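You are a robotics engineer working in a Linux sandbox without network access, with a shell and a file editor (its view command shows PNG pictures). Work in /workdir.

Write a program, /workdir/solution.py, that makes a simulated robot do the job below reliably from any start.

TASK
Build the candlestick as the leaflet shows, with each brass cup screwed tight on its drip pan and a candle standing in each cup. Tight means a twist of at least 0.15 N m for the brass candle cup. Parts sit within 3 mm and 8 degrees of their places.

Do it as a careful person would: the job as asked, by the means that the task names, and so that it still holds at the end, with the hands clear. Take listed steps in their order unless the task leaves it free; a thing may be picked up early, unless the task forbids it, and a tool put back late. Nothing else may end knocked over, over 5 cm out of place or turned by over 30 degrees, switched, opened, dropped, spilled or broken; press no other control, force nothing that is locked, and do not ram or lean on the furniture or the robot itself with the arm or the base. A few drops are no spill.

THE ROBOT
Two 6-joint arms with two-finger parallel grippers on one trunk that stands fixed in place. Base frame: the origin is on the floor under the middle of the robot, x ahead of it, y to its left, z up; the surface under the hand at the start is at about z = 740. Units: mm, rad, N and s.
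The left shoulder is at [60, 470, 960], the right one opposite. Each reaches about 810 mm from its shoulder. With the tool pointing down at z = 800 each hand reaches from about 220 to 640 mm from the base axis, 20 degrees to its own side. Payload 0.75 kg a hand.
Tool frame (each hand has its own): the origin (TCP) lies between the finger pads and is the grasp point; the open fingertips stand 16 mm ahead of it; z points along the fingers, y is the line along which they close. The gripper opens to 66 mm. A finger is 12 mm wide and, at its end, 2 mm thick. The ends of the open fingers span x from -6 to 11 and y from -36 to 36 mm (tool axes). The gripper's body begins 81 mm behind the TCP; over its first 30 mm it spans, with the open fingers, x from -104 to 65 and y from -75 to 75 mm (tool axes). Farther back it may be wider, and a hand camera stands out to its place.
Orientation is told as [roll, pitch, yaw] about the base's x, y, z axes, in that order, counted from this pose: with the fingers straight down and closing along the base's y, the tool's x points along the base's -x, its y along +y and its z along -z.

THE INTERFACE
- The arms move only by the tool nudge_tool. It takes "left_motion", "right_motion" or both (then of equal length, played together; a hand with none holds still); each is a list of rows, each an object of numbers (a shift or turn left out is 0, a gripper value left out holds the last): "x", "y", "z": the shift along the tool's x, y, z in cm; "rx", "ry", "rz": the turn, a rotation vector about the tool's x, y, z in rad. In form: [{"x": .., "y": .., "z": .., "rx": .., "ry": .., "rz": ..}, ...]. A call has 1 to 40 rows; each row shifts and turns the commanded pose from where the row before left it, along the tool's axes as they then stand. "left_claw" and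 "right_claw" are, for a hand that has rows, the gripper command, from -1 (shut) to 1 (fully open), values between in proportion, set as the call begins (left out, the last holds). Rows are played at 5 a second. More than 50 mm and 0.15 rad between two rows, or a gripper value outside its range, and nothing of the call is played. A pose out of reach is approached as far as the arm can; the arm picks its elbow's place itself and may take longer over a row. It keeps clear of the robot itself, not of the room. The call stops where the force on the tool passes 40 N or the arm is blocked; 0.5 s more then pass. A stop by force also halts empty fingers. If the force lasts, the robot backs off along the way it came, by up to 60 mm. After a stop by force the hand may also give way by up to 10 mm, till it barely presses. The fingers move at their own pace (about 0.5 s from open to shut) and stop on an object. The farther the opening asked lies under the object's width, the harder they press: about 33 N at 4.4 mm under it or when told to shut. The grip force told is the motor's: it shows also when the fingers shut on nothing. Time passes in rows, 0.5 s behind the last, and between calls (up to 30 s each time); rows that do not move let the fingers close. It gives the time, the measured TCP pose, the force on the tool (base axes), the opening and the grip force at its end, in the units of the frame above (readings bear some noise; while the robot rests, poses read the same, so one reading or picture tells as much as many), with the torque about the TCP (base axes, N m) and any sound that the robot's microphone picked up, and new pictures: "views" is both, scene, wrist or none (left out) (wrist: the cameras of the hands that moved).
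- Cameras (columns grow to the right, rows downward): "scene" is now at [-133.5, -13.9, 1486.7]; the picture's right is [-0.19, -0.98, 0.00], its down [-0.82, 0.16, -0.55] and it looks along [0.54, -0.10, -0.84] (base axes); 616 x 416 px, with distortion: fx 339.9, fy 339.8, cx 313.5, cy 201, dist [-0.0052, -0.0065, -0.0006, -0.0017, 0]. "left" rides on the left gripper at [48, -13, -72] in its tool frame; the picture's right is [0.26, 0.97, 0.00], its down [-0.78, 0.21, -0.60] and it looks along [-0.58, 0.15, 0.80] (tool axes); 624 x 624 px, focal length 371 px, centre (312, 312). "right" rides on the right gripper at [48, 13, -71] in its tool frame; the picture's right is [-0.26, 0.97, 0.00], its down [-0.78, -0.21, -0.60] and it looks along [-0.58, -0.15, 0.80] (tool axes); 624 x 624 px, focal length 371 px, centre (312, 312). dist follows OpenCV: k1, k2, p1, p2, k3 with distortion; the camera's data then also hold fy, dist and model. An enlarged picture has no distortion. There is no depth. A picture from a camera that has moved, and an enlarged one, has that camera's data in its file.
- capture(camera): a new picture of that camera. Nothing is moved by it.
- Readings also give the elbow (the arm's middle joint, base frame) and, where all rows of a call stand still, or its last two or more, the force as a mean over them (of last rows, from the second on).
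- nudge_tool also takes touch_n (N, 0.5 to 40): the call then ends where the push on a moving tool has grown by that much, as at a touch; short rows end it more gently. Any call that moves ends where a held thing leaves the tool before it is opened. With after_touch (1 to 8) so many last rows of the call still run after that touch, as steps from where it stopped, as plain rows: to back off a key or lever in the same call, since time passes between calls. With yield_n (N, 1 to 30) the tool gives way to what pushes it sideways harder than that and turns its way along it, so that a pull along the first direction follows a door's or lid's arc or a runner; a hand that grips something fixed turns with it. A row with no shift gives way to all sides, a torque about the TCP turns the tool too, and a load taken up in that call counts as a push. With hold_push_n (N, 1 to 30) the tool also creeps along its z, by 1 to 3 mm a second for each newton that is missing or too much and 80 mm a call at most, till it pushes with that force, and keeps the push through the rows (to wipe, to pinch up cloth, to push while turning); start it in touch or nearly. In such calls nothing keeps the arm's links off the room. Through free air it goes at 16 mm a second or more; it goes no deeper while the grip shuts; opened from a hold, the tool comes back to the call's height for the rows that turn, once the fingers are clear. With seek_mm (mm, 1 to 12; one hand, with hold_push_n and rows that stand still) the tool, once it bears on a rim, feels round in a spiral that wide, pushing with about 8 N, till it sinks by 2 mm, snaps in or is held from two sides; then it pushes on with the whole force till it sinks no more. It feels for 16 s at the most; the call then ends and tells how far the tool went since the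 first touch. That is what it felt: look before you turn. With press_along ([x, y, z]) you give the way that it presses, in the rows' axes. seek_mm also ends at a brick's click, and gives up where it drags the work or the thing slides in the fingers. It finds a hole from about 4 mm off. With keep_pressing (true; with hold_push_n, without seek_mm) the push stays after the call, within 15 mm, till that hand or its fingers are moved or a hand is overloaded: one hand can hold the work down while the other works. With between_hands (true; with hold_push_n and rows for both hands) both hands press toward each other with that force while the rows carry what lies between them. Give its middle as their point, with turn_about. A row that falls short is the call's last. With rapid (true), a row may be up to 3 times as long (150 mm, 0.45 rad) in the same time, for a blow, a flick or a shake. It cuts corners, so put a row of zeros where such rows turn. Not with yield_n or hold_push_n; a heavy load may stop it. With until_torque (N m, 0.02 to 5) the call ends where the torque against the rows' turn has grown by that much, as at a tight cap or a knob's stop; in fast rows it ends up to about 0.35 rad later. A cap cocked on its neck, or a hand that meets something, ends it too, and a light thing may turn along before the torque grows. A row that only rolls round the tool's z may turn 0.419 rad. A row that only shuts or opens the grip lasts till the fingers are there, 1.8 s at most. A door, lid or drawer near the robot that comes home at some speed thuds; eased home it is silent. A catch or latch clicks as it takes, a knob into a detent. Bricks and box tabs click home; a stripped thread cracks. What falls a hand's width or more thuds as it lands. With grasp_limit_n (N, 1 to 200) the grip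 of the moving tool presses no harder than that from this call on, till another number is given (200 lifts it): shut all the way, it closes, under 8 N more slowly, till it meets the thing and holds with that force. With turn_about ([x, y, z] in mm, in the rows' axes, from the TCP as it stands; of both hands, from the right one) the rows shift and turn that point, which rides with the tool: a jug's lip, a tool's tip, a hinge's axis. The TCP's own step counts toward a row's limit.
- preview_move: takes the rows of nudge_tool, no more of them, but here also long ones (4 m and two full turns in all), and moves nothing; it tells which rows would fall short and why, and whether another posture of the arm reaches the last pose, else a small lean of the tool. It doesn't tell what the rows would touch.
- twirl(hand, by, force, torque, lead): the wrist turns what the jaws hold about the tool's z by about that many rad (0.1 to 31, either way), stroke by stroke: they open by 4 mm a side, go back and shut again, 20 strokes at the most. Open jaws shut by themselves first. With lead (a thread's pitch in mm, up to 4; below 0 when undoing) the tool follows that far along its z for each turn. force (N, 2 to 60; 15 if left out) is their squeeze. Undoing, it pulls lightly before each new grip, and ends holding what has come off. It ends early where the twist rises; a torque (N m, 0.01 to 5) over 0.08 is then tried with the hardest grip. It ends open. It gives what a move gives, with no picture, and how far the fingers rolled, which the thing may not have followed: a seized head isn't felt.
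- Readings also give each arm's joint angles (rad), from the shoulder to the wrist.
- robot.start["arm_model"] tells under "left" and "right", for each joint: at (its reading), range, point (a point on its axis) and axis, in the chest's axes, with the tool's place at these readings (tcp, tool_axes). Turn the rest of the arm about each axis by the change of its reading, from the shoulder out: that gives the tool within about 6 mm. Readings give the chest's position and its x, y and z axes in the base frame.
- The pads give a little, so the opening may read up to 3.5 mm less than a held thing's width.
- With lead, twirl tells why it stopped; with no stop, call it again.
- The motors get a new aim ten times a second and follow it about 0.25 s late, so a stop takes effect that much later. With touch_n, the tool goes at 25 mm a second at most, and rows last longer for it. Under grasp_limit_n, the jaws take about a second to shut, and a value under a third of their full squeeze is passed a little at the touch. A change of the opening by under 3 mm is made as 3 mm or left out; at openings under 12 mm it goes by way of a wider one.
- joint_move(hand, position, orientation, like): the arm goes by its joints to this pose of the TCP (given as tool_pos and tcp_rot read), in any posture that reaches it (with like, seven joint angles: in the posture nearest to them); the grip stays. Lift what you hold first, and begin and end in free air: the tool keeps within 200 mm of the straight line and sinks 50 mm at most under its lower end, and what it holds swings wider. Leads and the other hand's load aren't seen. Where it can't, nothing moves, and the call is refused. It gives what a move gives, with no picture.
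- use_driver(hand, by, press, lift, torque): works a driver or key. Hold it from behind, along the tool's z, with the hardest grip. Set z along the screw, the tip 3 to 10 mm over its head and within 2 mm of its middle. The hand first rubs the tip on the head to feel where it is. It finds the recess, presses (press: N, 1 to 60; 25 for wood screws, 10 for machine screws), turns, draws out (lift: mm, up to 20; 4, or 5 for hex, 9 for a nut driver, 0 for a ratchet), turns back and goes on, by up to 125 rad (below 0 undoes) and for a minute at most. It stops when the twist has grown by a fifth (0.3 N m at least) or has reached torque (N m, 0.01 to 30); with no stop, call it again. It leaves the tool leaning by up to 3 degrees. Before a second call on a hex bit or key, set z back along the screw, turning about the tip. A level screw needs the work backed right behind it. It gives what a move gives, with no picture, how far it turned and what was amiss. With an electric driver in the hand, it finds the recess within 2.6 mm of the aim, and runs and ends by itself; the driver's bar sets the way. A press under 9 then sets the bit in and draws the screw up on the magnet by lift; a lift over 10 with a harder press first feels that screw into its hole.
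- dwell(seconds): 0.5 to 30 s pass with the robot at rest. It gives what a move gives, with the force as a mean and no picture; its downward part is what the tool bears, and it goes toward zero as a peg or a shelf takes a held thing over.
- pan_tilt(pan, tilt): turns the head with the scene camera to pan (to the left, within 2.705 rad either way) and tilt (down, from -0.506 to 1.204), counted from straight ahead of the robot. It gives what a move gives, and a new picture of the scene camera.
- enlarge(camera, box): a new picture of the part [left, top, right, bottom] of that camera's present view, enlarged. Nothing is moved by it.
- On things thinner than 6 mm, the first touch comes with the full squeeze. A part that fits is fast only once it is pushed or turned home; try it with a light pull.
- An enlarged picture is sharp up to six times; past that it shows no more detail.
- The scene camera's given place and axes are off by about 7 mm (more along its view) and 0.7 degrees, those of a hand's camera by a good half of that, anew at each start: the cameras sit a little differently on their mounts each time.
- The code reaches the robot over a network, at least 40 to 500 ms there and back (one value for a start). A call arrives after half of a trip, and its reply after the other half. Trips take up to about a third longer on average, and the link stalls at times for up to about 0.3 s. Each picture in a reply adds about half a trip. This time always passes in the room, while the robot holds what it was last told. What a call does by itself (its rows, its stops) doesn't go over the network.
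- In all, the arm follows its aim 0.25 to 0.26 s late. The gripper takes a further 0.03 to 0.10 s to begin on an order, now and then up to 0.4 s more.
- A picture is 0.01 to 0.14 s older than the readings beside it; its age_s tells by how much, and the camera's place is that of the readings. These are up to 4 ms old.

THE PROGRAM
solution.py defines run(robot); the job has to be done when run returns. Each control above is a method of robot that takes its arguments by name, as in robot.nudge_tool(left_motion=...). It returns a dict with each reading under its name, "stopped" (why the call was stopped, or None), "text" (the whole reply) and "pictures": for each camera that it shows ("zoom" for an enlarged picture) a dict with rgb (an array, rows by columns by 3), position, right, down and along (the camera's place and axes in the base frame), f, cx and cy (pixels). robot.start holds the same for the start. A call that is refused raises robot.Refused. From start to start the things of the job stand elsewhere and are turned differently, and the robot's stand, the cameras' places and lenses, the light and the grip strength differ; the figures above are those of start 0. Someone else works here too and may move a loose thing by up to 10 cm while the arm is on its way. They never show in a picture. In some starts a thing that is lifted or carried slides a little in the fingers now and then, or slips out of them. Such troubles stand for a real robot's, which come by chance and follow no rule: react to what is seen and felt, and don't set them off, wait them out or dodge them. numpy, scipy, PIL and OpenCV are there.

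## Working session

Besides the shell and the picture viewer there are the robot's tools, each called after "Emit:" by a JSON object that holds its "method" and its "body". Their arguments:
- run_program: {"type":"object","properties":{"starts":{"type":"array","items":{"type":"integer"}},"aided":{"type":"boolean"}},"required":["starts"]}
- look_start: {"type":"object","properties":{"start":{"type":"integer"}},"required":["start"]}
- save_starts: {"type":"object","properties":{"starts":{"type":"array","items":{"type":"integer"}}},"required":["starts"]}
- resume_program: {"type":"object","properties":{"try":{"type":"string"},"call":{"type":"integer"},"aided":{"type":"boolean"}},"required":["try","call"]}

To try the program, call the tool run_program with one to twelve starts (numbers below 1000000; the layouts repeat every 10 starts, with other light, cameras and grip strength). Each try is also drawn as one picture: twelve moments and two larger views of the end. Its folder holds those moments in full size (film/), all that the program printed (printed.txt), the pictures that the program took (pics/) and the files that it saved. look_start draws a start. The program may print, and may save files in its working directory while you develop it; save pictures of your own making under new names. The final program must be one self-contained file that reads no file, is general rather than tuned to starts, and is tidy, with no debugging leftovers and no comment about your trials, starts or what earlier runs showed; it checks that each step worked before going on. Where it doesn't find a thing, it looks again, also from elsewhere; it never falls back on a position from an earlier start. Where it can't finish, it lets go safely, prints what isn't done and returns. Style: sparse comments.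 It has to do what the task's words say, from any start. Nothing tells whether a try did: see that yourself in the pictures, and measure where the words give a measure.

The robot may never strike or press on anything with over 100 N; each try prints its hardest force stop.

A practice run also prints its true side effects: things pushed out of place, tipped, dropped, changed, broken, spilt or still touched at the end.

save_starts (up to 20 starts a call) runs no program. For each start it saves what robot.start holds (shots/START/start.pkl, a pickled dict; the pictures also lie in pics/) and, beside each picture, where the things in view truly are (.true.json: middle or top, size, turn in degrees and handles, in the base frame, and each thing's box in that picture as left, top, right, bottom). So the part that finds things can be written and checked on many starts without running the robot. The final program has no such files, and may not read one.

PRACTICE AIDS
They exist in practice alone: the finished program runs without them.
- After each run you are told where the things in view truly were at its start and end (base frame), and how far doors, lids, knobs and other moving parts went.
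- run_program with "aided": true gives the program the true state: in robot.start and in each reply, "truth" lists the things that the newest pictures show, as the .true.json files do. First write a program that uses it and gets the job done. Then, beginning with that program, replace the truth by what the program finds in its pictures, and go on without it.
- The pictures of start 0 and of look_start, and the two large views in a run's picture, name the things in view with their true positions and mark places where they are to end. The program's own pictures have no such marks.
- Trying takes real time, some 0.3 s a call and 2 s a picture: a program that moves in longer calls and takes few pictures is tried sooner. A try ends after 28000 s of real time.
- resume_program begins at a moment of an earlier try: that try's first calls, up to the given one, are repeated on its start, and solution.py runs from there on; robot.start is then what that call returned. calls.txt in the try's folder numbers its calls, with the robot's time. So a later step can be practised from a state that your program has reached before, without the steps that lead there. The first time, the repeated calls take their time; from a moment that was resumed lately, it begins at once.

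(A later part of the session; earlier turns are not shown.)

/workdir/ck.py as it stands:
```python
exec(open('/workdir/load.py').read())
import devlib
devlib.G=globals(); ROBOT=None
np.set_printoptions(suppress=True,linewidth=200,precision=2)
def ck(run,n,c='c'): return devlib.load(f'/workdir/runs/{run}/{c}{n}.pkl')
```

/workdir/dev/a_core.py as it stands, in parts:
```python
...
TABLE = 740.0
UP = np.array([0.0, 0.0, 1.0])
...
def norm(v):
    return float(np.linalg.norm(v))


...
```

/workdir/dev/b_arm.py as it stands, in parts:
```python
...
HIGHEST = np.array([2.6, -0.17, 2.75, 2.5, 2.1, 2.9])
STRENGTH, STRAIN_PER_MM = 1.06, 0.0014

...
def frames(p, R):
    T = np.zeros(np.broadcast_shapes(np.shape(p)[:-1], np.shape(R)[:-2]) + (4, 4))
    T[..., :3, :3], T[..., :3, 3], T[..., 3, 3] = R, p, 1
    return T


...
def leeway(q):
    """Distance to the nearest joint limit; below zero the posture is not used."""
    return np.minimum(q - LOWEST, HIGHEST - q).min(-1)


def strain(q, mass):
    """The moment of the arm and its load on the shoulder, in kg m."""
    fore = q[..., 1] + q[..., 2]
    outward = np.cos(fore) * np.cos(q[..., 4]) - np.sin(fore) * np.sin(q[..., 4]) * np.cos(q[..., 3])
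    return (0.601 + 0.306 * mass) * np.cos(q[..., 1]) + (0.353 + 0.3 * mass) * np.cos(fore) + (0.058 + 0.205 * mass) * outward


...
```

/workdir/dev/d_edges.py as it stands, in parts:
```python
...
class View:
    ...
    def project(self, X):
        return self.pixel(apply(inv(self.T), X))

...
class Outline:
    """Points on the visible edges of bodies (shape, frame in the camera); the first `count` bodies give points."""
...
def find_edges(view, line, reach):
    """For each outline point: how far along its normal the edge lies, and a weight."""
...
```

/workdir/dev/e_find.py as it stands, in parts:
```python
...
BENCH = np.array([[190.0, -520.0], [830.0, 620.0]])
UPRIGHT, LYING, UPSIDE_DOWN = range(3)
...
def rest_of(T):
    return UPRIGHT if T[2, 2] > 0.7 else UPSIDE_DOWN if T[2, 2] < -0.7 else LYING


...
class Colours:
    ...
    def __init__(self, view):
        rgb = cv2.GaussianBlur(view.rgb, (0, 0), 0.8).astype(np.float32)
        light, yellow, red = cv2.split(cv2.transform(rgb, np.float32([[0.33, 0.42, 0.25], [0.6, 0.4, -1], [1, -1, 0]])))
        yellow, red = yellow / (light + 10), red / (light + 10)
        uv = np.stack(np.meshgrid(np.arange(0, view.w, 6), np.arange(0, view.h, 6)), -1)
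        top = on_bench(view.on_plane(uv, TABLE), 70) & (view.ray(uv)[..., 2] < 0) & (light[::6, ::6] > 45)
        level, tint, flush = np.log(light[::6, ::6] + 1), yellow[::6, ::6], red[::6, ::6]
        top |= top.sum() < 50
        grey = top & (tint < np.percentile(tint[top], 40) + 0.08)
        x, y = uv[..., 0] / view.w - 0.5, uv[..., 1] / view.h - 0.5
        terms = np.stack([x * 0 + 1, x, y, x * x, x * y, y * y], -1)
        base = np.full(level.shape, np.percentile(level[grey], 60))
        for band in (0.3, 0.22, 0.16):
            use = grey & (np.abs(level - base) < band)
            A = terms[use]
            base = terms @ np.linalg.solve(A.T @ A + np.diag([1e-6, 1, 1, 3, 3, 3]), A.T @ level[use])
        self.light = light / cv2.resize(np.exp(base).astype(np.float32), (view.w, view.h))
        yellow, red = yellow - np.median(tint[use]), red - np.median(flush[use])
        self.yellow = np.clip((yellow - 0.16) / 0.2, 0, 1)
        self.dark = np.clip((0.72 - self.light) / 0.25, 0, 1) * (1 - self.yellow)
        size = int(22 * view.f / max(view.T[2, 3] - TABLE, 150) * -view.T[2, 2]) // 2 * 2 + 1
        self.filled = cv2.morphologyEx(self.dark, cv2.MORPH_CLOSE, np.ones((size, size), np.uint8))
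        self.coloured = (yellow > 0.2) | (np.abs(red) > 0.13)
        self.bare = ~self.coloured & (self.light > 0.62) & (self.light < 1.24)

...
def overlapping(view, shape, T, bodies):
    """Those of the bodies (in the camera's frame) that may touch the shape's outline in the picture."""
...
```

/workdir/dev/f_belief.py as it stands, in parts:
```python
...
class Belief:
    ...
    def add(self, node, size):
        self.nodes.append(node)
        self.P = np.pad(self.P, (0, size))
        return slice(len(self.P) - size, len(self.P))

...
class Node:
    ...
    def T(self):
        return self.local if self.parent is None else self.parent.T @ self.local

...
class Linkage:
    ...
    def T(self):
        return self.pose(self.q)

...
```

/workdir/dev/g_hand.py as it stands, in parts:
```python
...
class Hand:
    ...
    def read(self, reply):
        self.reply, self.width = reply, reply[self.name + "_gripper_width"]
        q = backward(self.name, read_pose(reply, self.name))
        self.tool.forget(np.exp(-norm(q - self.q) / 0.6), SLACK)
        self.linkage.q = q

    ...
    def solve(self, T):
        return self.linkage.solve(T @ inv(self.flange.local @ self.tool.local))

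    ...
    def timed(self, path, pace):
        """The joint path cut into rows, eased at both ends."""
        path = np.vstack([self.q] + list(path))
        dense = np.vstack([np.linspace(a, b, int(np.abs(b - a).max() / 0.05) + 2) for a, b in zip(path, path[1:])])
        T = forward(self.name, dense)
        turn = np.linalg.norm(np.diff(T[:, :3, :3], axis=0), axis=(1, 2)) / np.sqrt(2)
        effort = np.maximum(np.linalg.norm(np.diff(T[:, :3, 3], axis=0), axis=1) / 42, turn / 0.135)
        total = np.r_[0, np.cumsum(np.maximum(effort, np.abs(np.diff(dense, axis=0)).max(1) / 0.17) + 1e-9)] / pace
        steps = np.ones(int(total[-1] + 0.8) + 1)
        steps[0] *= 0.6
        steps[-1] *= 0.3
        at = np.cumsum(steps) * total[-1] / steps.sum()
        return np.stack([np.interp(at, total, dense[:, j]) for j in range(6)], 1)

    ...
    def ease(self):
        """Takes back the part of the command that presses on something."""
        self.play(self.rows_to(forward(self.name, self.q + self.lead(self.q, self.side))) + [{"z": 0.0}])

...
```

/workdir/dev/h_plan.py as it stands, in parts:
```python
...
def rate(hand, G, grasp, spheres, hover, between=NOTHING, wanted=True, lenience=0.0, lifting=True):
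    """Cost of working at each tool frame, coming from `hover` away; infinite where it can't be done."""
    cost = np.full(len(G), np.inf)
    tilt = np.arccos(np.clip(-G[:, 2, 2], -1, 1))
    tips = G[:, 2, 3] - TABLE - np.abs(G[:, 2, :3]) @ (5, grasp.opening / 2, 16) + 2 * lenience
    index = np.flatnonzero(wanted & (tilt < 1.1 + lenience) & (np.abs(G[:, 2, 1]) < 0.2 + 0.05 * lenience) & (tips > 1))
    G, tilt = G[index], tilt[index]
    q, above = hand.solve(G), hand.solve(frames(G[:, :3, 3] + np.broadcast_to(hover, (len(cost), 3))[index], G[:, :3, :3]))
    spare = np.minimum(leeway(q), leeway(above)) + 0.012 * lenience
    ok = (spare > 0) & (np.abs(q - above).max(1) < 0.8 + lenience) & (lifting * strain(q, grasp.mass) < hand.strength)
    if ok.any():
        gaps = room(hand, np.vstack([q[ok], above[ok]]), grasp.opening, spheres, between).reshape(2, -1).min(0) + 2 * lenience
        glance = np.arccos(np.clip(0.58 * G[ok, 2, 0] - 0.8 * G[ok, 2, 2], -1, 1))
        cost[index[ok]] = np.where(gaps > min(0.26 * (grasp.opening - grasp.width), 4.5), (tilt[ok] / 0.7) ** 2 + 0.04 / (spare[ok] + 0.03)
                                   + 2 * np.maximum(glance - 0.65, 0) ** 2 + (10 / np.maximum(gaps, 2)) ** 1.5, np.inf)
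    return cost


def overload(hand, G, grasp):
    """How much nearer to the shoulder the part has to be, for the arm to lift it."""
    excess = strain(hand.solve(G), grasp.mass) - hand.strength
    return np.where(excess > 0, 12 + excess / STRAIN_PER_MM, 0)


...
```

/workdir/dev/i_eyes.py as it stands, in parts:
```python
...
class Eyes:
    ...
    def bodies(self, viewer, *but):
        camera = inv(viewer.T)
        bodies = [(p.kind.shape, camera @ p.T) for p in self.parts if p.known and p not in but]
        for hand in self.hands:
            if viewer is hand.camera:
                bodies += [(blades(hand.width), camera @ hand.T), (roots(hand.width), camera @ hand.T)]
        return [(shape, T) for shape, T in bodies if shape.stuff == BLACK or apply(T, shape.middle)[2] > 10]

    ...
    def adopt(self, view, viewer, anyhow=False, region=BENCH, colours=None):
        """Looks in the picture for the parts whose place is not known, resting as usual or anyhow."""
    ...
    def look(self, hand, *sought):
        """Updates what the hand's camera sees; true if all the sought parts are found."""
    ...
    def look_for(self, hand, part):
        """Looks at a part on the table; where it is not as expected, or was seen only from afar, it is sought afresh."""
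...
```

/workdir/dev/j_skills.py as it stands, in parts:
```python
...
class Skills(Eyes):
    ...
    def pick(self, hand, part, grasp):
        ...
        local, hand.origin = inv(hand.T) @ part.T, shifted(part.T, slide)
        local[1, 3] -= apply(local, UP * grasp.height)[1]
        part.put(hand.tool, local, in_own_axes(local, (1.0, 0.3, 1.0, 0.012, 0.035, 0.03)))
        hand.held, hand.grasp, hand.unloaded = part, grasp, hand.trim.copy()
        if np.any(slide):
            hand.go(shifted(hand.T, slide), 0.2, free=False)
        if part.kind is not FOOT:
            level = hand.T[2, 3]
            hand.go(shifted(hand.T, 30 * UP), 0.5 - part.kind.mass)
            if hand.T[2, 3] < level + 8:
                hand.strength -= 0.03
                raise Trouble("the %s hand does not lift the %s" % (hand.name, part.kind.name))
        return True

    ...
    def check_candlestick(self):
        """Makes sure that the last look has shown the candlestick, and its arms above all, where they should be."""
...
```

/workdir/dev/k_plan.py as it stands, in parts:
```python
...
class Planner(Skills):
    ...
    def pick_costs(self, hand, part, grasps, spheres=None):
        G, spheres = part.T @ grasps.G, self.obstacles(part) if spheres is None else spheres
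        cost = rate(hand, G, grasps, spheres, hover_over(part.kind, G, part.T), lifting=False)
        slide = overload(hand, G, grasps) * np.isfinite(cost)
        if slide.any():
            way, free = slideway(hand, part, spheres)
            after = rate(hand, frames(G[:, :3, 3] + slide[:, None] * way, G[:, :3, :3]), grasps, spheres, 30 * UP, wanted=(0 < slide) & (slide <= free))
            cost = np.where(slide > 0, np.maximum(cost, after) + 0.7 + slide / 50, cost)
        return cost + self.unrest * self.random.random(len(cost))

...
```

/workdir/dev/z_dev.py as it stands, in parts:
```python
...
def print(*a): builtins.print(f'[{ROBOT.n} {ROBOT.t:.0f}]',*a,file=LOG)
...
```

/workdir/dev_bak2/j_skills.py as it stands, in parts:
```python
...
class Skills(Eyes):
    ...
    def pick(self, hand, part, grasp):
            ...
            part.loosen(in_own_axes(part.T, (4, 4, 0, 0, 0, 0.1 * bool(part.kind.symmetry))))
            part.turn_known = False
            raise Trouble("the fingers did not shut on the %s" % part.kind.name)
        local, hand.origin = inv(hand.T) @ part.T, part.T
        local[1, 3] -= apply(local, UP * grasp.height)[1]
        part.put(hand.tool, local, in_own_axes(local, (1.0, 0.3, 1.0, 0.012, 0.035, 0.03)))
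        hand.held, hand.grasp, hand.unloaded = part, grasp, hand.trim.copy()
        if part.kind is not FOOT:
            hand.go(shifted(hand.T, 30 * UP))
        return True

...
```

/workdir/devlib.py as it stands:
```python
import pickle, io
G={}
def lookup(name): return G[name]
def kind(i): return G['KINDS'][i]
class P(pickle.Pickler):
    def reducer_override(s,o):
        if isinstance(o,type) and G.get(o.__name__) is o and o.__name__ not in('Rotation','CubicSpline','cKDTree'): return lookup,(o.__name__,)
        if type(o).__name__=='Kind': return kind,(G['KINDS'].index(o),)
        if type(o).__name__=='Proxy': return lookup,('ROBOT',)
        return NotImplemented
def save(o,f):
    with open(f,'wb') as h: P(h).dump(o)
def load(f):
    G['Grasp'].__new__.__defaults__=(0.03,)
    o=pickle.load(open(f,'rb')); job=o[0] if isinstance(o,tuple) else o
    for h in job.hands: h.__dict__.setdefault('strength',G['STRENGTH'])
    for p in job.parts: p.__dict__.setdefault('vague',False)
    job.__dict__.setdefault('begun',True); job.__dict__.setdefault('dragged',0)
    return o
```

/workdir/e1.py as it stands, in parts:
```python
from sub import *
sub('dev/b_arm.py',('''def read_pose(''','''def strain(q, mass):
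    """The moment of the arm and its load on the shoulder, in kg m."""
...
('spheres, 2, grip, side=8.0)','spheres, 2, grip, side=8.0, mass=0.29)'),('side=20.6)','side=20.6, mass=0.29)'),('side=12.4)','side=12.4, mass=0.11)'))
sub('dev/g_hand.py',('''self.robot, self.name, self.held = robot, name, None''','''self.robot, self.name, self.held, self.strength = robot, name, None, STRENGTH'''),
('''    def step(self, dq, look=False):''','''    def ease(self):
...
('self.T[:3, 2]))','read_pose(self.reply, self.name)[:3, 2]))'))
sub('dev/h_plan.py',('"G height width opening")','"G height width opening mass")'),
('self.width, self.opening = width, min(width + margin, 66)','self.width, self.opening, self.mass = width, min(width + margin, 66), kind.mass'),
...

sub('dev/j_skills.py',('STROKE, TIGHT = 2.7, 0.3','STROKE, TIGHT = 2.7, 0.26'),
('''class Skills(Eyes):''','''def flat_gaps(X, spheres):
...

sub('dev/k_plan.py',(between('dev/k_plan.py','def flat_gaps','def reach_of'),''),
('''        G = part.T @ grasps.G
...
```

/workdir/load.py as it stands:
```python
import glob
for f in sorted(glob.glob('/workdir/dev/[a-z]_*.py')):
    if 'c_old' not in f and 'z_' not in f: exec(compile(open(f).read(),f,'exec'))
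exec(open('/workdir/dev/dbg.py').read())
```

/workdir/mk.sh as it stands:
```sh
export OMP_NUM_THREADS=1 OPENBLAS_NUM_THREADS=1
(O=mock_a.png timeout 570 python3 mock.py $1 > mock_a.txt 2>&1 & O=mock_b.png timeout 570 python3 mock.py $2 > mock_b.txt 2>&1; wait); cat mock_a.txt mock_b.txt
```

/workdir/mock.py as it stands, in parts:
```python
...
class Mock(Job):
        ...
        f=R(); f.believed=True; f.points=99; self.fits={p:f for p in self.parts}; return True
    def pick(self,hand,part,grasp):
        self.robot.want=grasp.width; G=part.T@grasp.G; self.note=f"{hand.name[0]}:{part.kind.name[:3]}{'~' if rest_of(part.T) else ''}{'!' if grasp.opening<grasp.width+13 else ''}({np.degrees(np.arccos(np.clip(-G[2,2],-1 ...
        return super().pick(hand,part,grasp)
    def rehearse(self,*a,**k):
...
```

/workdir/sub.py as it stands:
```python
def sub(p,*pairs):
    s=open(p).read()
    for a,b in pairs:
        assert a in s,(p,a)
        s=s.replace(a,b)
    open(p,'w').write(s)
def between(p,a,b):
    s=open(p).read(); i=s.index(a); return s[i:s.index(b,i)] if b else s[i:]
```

View /workdir/m.png

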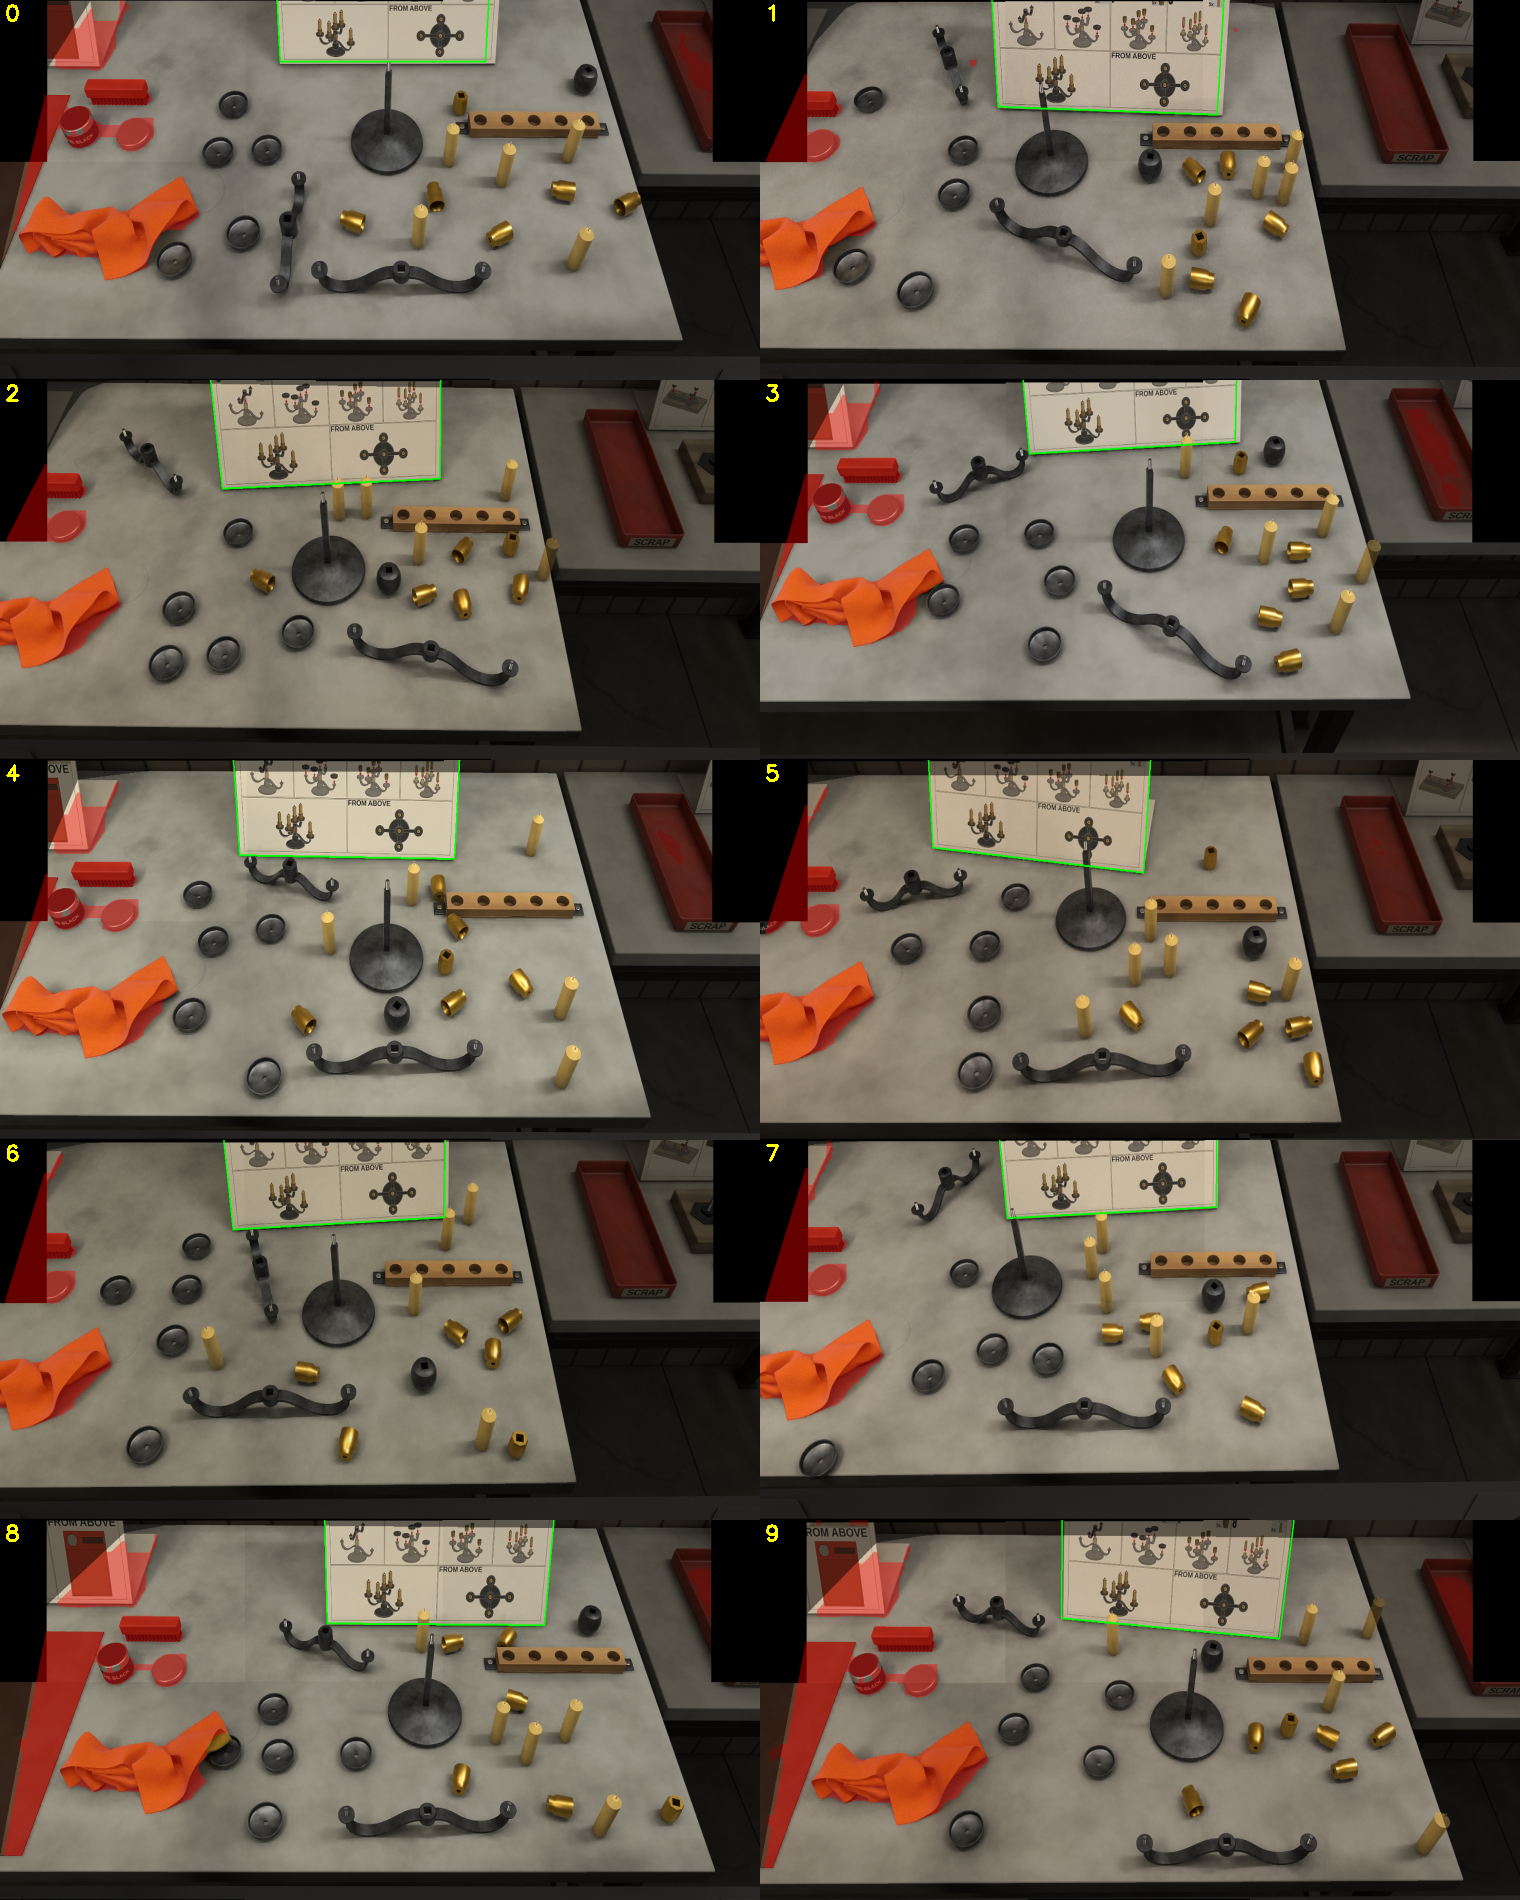

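```bash
cd /workdir; python3 - <<'E'
from sub import *
sub('mock.py',("    def pick(self,hand,part,grasp):\n","    def look_for(self,hand,part): return True\n    def check_candlestick(self): pass\n    def pick(self,hand,part,grasp):\n"),
("        return super().pick(hand,part,grasp)","        o=overload(hand,G,grasp); self.note+=f'S{o:.0f}' if o else ''\n        return super().pick(hand,part,grasp)"))
E
V=1 ./mk.sh "0 1 2 3 4" "5 6 7 8 9" | cut -c1-900
```

```text
0 OK 28 site [330. -50.] cpu 31 sim 1527 lee 0.02 168/1s 172/2s 157/1s inf/1s inf/1s inf/1s inf/1s inf/1s inf/1s 165/1s inf/1s inf/1s inf/1s inf/1s inf/1s inf/1s inf/1s inf/1s inf/1s inf/1s inf/1s inf/1s inf/1s inf/1s 76/1s
    r:lon(10>10) r:can(0>0) r:cup~(0>0) r:cup~(40>50) r:cup~(46>44) r:cup~(40>50) r:cup~(34>56) r:cup~(34>56) r:foo(36>36) r:bal(28>28)* r:lon(0>0)* r:spa(20>20)* l:sho(10>10)* l:pan(44>44)* l:pan(0>0)* l:pan(20>20)* l:pan(0>0)* l:pan(10>10)* l:cup(0>0)* r:cup(0>0)* r:cup(0>0)* r:cup(0>0)* r:cup(0>0)* r:can(10>10)* r:can(0>0)* r:can(10>10)* r:can(0>0)* r:can(0>0)*
1 OK 32 site [315.  50.] cpu 35 sim 1677 lee 0.08 inf/2s 204/2s inf/2s inf/2s inf/2s inf/2s 208/2s 204/2s 202/2s inf/3s inf/1s inf/2s inf/1s inf/2s inf/2s 206/2s 78/1s
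    l:lon(0>0) r:can(0>0) r:spa(10>10) r:cup~(0>0) l:cup~(46>44) l:cup~(46>44) r:cup~(0>0) l:cup~(46>44) r:cup~(0>0) l:cup~(46>44) r:cup~!(12>6) r:cup~(40>50) l:foo(36>36) r:bal(36>36)* l:lon(10>10)* r:spa(10>10)* l:sho(28S73>28)* l:pan(10>10)* l:pan(0>0)* l:pan(0>0)* l:pan(0>0)* l:pan(10>10)* r:cup(0>0)* l:cup(0>0)* l:cup(0>0)* l:cup(0>0)* r:cup(0>0)* r:can(28>28)* r:can(0>0)* r:can(28>28)* r:can(0>0)* r:can(10>10)*
2 OK 32 site [315.  -0.] cpu 44 sim 1674 lee 0.08 inf/2s 220/2s inf/2s inf/3s inf/2s inf/2s inf/3s 212/2s 199/2s 200/2s inf/2s inf/1s inf/1s inf/5s inf/1s inf/1s inf/3s 202/2s 76/1s
    r:lon(0>0) r:bal(20>20) l:pan(0>0) r:cup~(15>15) l:cup~(40>50) l:cup~(40>50) l:cup~(0>0) l:cup~(40>50) r:cup~(0>0) r:cup~(34>56) r:cup~!(18>0) r:cup~(40>50) l:foo(20>20) r:bal(0>0)* r:lon(10>10)* r:spa(0>0)* l:sho(36>36)* l:pan(20>20)* l:pan(0>0)* l:pan(0>0)* l:pan(0>0)* l:pan(0>0)* r:cup(0>0)* l:cup(0>0)* l:cup(0>0)* l:cup(0>0)* r:cup(0>0)* r:can(10>10)* l:can(28>28)* r:can(20>20)* r:can(10>10)* l:can(36>36)*
3 FAIL no place is found for the foot from which the job can be done 0 site None cpu 26 sim 0 lee 9.00 inf/1s inf/1s inf/1s inf/1s inf/1s inf/1s inf/1s inf/1s inf/1s inf/1s inf/1s inf/1s inf/1s inf/1s inf/1s inf/1s inf/1s inf/1s inf/1s inf/1s inf/1s inf/1s inf/1s inf/3s
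    
4 OK 31 site [330. -25.] cpu 35 sim 1613 lee 0.07 180/2s 186/2s 179/2s inf/1s inf/1s inf/1s inf/1s inf/1s inf/2s inf/1s inf/1s inf/1s inf/1s 186/2s inf/1s inf/1s inf/1s inf/1s inf/1s inf/1s inf/1s inf/1s inf/1s inf/1s 76/1s
    l:lon(0>0) l:can(10>10) r:bal(0>0) l:cup~(46>44) r:cup~(46>44) r:cup~(34>56) r:cup~(0>0) r:cup~(46>44) r:can(28>28) r:cup~(30>30) r:cup~(40>50) r:foo(20>20) r:bal(10>10)* l:lon(10>10)* r:spa(0>0)* l:sho(36>36)* l:pan(10>10)* l:pan(0>0)* l:pan(20>20)* l:pan(0>0)* l:pan(0>0)* l:cup(0>0)* r:cup(0>0)* r:cup(0>0)* r:cup(0>0)* r:cup(0>0)* r:can(20>20)* l:can(10>10)* r:can(10>10)* r:can(0>0)* r:can(28>28)*
5 OK 34 site [330.   0.] cpu 49 sim 1759 lee 0.06 206/2s 202/2s inf/2s 202/2s inf/1s inf/2s inf/2s inf/2s inf/2s inf/2s inf/2s inf/6s inf/3s 203/2s inf/6s inf/1s inf/2s inf/1s 207/2s 80/1s
    l:lon(10>10) r:can(20>20) l:can(0>0) r:can(0>0) l:can(10>10) r:cup~(0>0) r:cup~(40>50) r:cup~(46>44) l:cup~(40>50) r:cup~!(0>0) l:cup~(46>44) r:cup~!(6>6) r:cup~(46>44) l:foo(36>36) r:bal(10>10)* l:lon(0>0)* r:spa!(39>39) r:spa(0>0)* l:sho(0>0)* l:pan(10>10)* l:pan(0>0)* l:pan(10>10)* l:pan(0>0)* l:pan(10>10)* l:cup(0>0)* r:cup(0>0)* r:cup(0>0)* r:cup(0>0)* l:cup(0>0)* l:can(20>20)* r:can(28>28)* l:can(20>20)* r:can(0>0)* r:can(10>10)*
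6 OK 27 site [315.  25.] cpu 32 sim 1497 lee -0.03 150/1s inf/1s 159/1s 156/1s inf/1s inf/1s inf/1s inf/1s 153/1s inf/1s inf/1s inf/1s inf/1s inf/1s inf/1s inf/1s inf/1s inf/1s inf/1s inf/1s inf/1s inf/1s inf/1s inf/1s 78/1s
    l:lon(0>0) l:cup~(34>56) l:cup~(40>50) r:cup~(40>50) r:cup~(0>0) r:cup~(40>50) r:cup~(34>56) l:foo(36>36) r:bal(10>10)* l:lon(10>10)* r:spa(10>10)* l:sho(10>10)* l:pan(0>0)* l:pan(0>0)* l:pan(10>10)* l:pan(0>0)* l:pan(10>10)* l:cup(0>0)* r:cup(0>0)* l:cup(0>0)* r:cup(0>0)* r:cup(0>0)* l:can(10>10)* r:can(36>36)* r:can(10>10)* r:can(28>28)* r:can(44>44)*
7 OK 31 site [345.  -0.] cpu 42 sim 1647 lee 0.02 178/1s 176/2s 176/1s 181/1s inf/1s inf/1s inf/1s inf/1s inf/1s inf/1s inf/1s inf/1s inf/1s inf/2s inf/1s inf/1s inf/3s inf/1s inf/1s inf/1s inf/1s inf/4s inf/1s inf/3s 80/1s
    l:lon(0>0) l:can(10>10) r:can(0>0) l:pan(0>0) r:cup~(34>56) r:cup~(0>0) l:cup~(46>44) l:cup~(46>44) r:cup~(15>15) l:cup~(40>50) r:cup~(40>50) l:foo(20>20) r:bal(0>0)* l:lon(10>10)* r:spa(0>0)* l:sho(36S92>36)* l:pan(0>0)* l:pan(0>0)* l:pan(20>20)* l:pan(0>0)* l:pan(10>10)* l:cup(0>0)* r:cup(0>0)* l:cup(0>0)* l:cup(0>0)* r:cup(0>0)* r:can(28>28)* l:can(10>10)* l:can(28>28)* r:can(10>10)* l:can(36>36)*
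8 OK 32 site [315. -25.] cpu 19 sim 1653 lee 0.11 231/2s 232/2s inf/2s 229/2s 218/2s 220/2s 79/1s
    r:lon(0>0) l:pan(0>0) r:cup~(0>0) r:cup~(40>50) r:cup~(15>15) l:cup~(40>50) r:cup~(15>15) l:cup~(46>44) r:cup~(15>15) l:cup~(40>50) r:cup~!(30>12) r:cup~(40>50) r:foo(20>20) r:bal(20>20)* r:lon(0>0)* r:spa(0>0)* l:sho(44>44)* l:pan(28>28)* l:pan(0>0)* l:pan(0>0)* l:pan(0>0)* l:pan(36>36)* r:cup(0>0)* l:cup(0>0)* r:cup(0>0)* l:cup(0>0)* r:cup(0>0)* r:can(10>10)* r:can(0>0)* r:can(10>10)* r:can(10>10)* r:can(28>28)*
9 OK 27 site [360.   0.] cpu 20 sim 1497 lee -0.03 151/1s 150/1s inf/1s inf/1s inf/1s inf/1s 152/1s inf/1s inf/1s 152/1s inf/1s 158/1s 80/1s
    l:pan(0>0) r:cup~(34>56) r:cup~(40>50) r:cup~(15>15) r:cup~(40>50) r:cup~(40>50) r:cup~(46>44) r:foo(20>20) r:bal(28>28)* r:lon(10>10)* r:spa(0>0)* l:sho(36S37>36)* l:pan(28>28)* l:pan(0>0)* l:pan(10>10)* l:pan(0>0)* l:pan(20>20)* r:cup(0>0)* l:cup(0>0)* r:cup(0>0)* r:cup(0>0)* r:cup(0>0)* r:can(10>10)* r:can(0>0)* r:can(28>28)* r:can(10>10)* l:can(44>44)*
```

```bash
cd /workdir; python3 - <<'E'
from sub import *
sub('dev/b_arm.py',('STRENGTH, STRAIN_PER_MM = 1.06, 0.0014','STRENGTH, STRAIN_PER_MM = 1.1, 0.0014'))
sub('dev/h_plan.py',(''' & (lifting * strain(q, grasp.mass) < hand.strength)
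''',''' & (excess < 0)
'''),
('''    spare = np.minimum(leeway(q), leeway(above)) + 0.012 * lenience
''','''    spare, excess = np.minimum(leeway(q), leeway(above)) + 0.012 * lenience, lifting * strain(q, grasp.mass) - hand.strength
'''),
('''(10 / np.maximum(gaps, 2)) ** 1.5, np.inf)''','''(10 / np.maximum(gaps, 2)) ** 1.5
                                   + 30 * np.maximum(excess[ok] + 0.05, 0), np.inf)'''),
('''for the arm to lift it."""
    excess = strain(hand.solve(G), grasp.mass) - hand.strength
    return np.where(excess > 0, 12 + excess / STRAIN_PER_MM, 0)
''','''for the arm to lift it with ease."""
    excess = strain(hand.solve(G), grasp.mass) - hand.strength
    return np.where(excess > -0.025, (excess + 0.05) / STRAIN_PER_MM, 0)
'''),('has to be, for','should be, for'))
sub('dev/k_plan.py',('''            after = rate(hand, frames(G[:, :3, 3] + slide[:, None] * way, G[:, :3, :3]), grasps, spheres, 30 * UP, wanted=(0 < slide) & (slide <= free))
            cost = np.where(slide > 0, np.maximum(cost, after) + 0.7 + slide / 50, cost)
''','''            slid = frames(G[:, :3, 3] + np.minimum(slide, free)[:, None] * way, G[:, :3, :3])
            cost = np.where(slide > 0, np.maximum(cost, rate(hand, slid, grasps, spheres, 30 * UP, wanted=slide > 0)) + 0.7 + slide / 50, cost)
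'''))
sub('dev/g_hand.py',('''        total = np.r_[0, np.cumsum(np.maximum(effort, np.abs(np.diff(dense, axis=0)).max(1) / 0.17) + 1e-9)] / pace
''','''        effort = np.maximum(effort, np.abs(np.diff(dense, axis=0)).max(1) / 0.17) / pace
        if self.held:
            reserve = np.maximum(self.strength + 0.04 - strain(dense[1:], self.held.kind.mass), 0.03)
            effort = np.maximum(effort, -2 * np.diff(dense[:, 1]) / reserve)
        total = np.r_[0, np.cumsum(effort + 1e-9)]
'''))
sub('dev/j_skills.py',('30 * UP), 0.5 - part.kind.mass)','30 * UP))'))
E
V=1 ./mk.sh "0 1 2 3 4" "5 6 7 8 9" | sed -E 's/ (l|r):(pan|cup|can|spa)[^ ]*//g; s#/[0-9]+s##g' | cut -c1-400
```

```text
0 OK 28 site [330. -50.] cpu 69 sim 1525 lee 0.02 167 171 156 inf inf inf inf inf inf 165 inf inf inf inf inf inf inf inf inf inf inf inf inf inf 76
    r:lon(10>10) r:foo(36>36) r:bal(20>20)* r:lon(0>0)* l:sho(10>10)*
1 OK 32 site [315.  50.] cpu 84 sim 1671 lee 0.08 inf 202 inf inf inf inf 205 203 201 inf inf inf inf inf inf 205 77
    l:lon(0>0) l:foo(36>36) r:bal(28>28)* l:lon(10>10)* l:sho(28S68>28)*
2 OK 32 site [315.  -0.] cpu 89 sim 1672 lee 0.08 inf 220 inf inf inf inf inf 211 199 199 inf inf inf inf inf inf inf 202 75
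    r:lon(0>0) r:bal(20>20) l:foo(20>20) r:bal(0>0)* r:lon(10>10)* l:sho(28>28)*
3 OK 32 site [360. -25.] cpu 40 sim 1637 lee 0.03 215 inf 202 201 inf inf 206 inf 210 100
    l:lon(28>28) r:foo(36>36) r:bal!(36S82>36) r:bal(10>10)* l:lon(10>10)* l:sho(28>28)*
4 OK 31 site [330. -25.] cpu 71 sim 1608 lee 0.03 180 186 179 inf inf inf inf inf inf inf inf inf inf 186 inf inf inf inf inf inf inf inf inf inf 76
    l:lon(0>0) r:bal(0>0) r:foo(20>20) r:bal(10>10)* l:lon(10>10)* l:sho(28>28)*
5 OK 34 site [330.   0.] cpu 111 sim 1757 lee 0.06 206 202 inf 203 inf inf inf inf inf inf inf inf inf 203 inf inf inf inf 207 80
    l:lon(10>10) l:foo(36>36) r:bal(10>10)* l:lon(0>0)* l:sho(0>0)*
6 OK 27 site [315.  25.] cpu 77 sim 1495 lee -0.03 150 inf inf 156 inf inf inf inf inf inf inf inf inf inf inf inf inf inf inf inf inf inf inf inf 78
    l:lon(0>0) l:foo(36>36) r:bal(10>10)* l:lon(10>10)* l:sho(0>0)*
7 OK 31 site [345.  -0.] cpu 92 sim 1652 lee 0.02 178 176 176 181 inf inf inf inf inf inf inf inf inf inf inf inf inf inf inf inf inf inf inf inf 79
    l:lon(0>0) l:foo(20>20) r:bal(0>0)* l:lon(10>10)* l:sho(36S87>36)*
8 OK 32 site [315. -25.] cpu 40 sim 1654 lee 0.11 231 232 inf 229 218 220 79
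    r:lon(0>0) r:foo(20>20) r:bal(20>20)* r:lon(0>0)* l:sho(28S42>28)*
9 OK 27 site [360.   0.] cpu 42 sim 1493 lee -0.03 151 149 inf inf inf inf 151 inf inf 151 inf 158 79
    r:foo(20>20) r:bal(28>28)* r:lon(10>10)* l:sho(44>44)*
```

```bash
cd /workdir; top -bn1 | head -12 | tail -7; cat > ta.py <<'E'
exec(open('ck.py').read())
import glob,time
for run in sys.argv[1:]:
  done=set(); bad=[]; n_ok=0; tt=0
  for f in sorted(glob.glob(f'runs/{run}/k*.pkl'),key=lambda f:int(f.split('/k')[-1][:-4])):
    n=int(f.split('/k')[-1][:-4]); job,hand,sought=ck(run,n,'k')
    if len(sought)!=1 or sought[0].parent is not None: continue
    part=sought[0]; key=(part.kind.name,tuple((part.middle/15).round()),hand.name)
    if key in done: continue
    done.add(key); job.begun=False
    seen=job.look(hand,part); T0=part.T; X=part.middle; share=job.fits[part].share
    part.known=False; t=time.process_time(); job.adopt(job.view,hand.camera,True,np.clip([X[:2]-140,X[:2]+140],*BENCH)); tt=max(tt,time.process_time()-t)
    d=norm(part.middle-X); ok=part.known and d<2.5 and rest_of(part.T)==rest_of(T0) and (rest_of(T0)!=LYING or part.T[:3,2]@T0[:3,2]>0.98)
    if ok: n_ok+=1
    else: print(run,n,part.kind.name,'seen',seen,round(share,2),'rest',rest_of(T0),'->',rest_of(part.T) if part.known else None,round(d,1),flush=True)
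  print(run,'ok',n_ok,'slowest',round(tt,1))
E
export OMP_NUM_THREADS=1; (python3 ta.py 021_start6 021_start9 > a.txt 2>&1 & python3 ta.py 021_start8 021_start3 > b.txt 2>&1; wait); cat a.txt b.txt
```

```text
  PID USER      PR  NI    VIRT    RES    SHR S  %CPU  %MEM     TIME+ COMMAND
  439 root      20   0   44104  30392   5556 S   4.9   0.7   1:07.64 python3.13
    1 root      10 -10   65768  13904  10076 S   0.0   0.3   1:01.46 process_a+
    2 root      20   0       0      0      0 S   0.0   0.0   0:00.00 kthreadd
    3 root      20   0       0      0      0 S   0.0   0.0   0:00.00 pool_work+
    4 root       0 -20       0      0      0 I   0.0   0.0   0:00.00 kworker/R+
021_start6 55 cup seen True 0.64 rest 0 -> 2 3.7
Traceback (most recent call last):
  File "/workdir/ta.py", line 12, in <module>
    part.known=False; t=time.process_time(); job.adopt(job.view,hand.camera,True,np.clip([X[:2]-140,X[:2]+140],*BENCH)); tt=max(tt,time.process_time()-t)
                                             ~~~~~~~~~^^^^^^^^^^^^^^^^^^^^^^^^^^^^^^^^^^^^^^^^^^^^^^^^^^^^^^^^^^^^^^^^^
  File "/workdir/dev/i_eyes.py", line 76, in adopt
    for sighting in detect(view, wanted, known + phantoms, fingers, region, colours, cluttered) if lost else ():
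                    ~~~~~~^^^^^^^^^^^^^^^^^^^^^^^^^^^^^^^^^^^^^^^^^^^^^^^^^^^^^^^^^^^^^^^^^^^^^
  File "/workdir/dev/e_find.py", line 191, in detect
    colours = colours or Colours(view)
                         ~~~~~~~^^^^^^
  File "/workdir/dev/e_find.py", line 68, in __init__
    self.filled = cv2.morphologyEx(self.dark, cv2.MORPH_CLOSE, np.ones((size, size), np.uint8))
                                                               ~~~~~~~^^^^^^^^^^^^^^^^^^^^^^^^
ValueError: negative dimensions are not allowed
021_start8 39 pan seen True 0.71 rest 0 -> 2 1.4
021_start8 52 pan seen False 0.36 rest 0 -> 2 3.3
021_start8 96 cup seen True 0.79 rest 1 -> None 0.0
021_start8 ok 17 slowest 23.8
021_start3 165 foot seen True 0.76 rest 0 -> 0 6.5
021_start3 ok 17 slowest 30.0
```

```bash
cd /workdir; python3 - <<'E'
from sub import *
sub('dev/e_find.py',('size = int(22 * view.f / max(view.T[2, 3] - TABLE, 150) * -view.T[2, 2]) // 2 * 2 + 1','size = int(22 * view.f / max(view.T[2, 3] - TABLE, 150) * max(-view.T[2, 2], 0.5)) // 2 * 2 + 1'))
E
cat > ta2.py <<'E'
exec(open('ck.py').read())
import time,cProfile,pstats
ims=[]
for a in sys.argv[1:]:
    run,n=a.split(':'); job,hand,sought=ck('021_start'+run,int(n),'k'); part=sought[0]; job.begun=False
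    job.look(hand,part); X=part.middle; v=job.view; f=job.fits[part]
    line=Outline(v,[(part.kind.shape,f.T)]+overlapping(v,part.kind.shape,f.T,job.bodies(hand.camera,part)),1,5); off,w=find_edges(v,line,2*1.3)
    u=v.project(X); k=3; M=np.array([[k,0,240-k*u[0]+1],[0,k,240-k*u[1]+1]]); im=cv2.warpAffine((255*(v.rgb/255.)**.7).astype(np.uint8),M,(480,480),flags=cv2.INTER_CUBIC)
    for q,o,ww in zip(line.uv,off,w): cv2.circle(im,tuple(np.round(M@np.r_[q,1]).astype(int).tolist()),2,(0,255,0) if abs(o)<1.2 and ww>.3 else (255,0,0) if ww>.3 else (0,0,255),-1)
    cv2.putText(im,a+' %.2f'%f.share,(4,16),0,.6,(255,255,0),2); ims.append(im)
    if a==sys.argv[-1]:
        part.known=False; pr=cProfile.Profile(); pr.enable(); job.adopt(v,hand.camera,True,np.clip([X[:2]-140,X[:2]+140],*BENCH)); pr.disable(); pstats.Stats(pr).sort_stats('cumtime').print_stats(10)
ims+=[ims[0]*0]*(-len(ims)%3)
cv2.imwrite('m.png',np.vstack([np.hstack(ims[i:i+3]) for i in range(0,len(ims),3)])[...,::-1])
E
python3 ta2.py 6:55 6:523 6:1033 8:39 8:96 8:18 | grep -v "^$" | cut -c1-150 | tail -14
```

```text
         2344511 function calls (2343038 primitive calls) in 26.808 seconds
   Ordered by: cumulative time
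   List reduced from 318 to 10 due to restriction <10>
   ncalls  tottime  percall  cumtime  percall filename:lineno(function)
        1    0.000    0.000   26.807   26.807 /workdir/dev/i_eyes.py:68(adopt)
        1    0.000    0.000   26.804   26.804 /workdir/dev/e_find.py:189(detect)
        1    1.494    1.494   26.069   26.069 /workdir/dev/e_find.py:82(proposals)
     8812   18.693    0.002   18.693    0.002 {matchTemplate}
     8821    0.718    0.000    3.205    0.000 /workdir/dev/d_edges.py:53(silhouette)
   302954    1.416    0.000    1.416    0.000 {method 'reduce' of 'numpy.ufunc' objects}
    35473    0.031    0.000    0.936    0.000 {method 'sum' of 'numpy.ndarray' objects}
   262852    0.136    0.000    0.725    0.000 {method 'min' of 'numpy.ndarray' objects}
     9046    0.245    0.000    0.688    0.000 /workdir/dev/e_find.py:12(resting)
```

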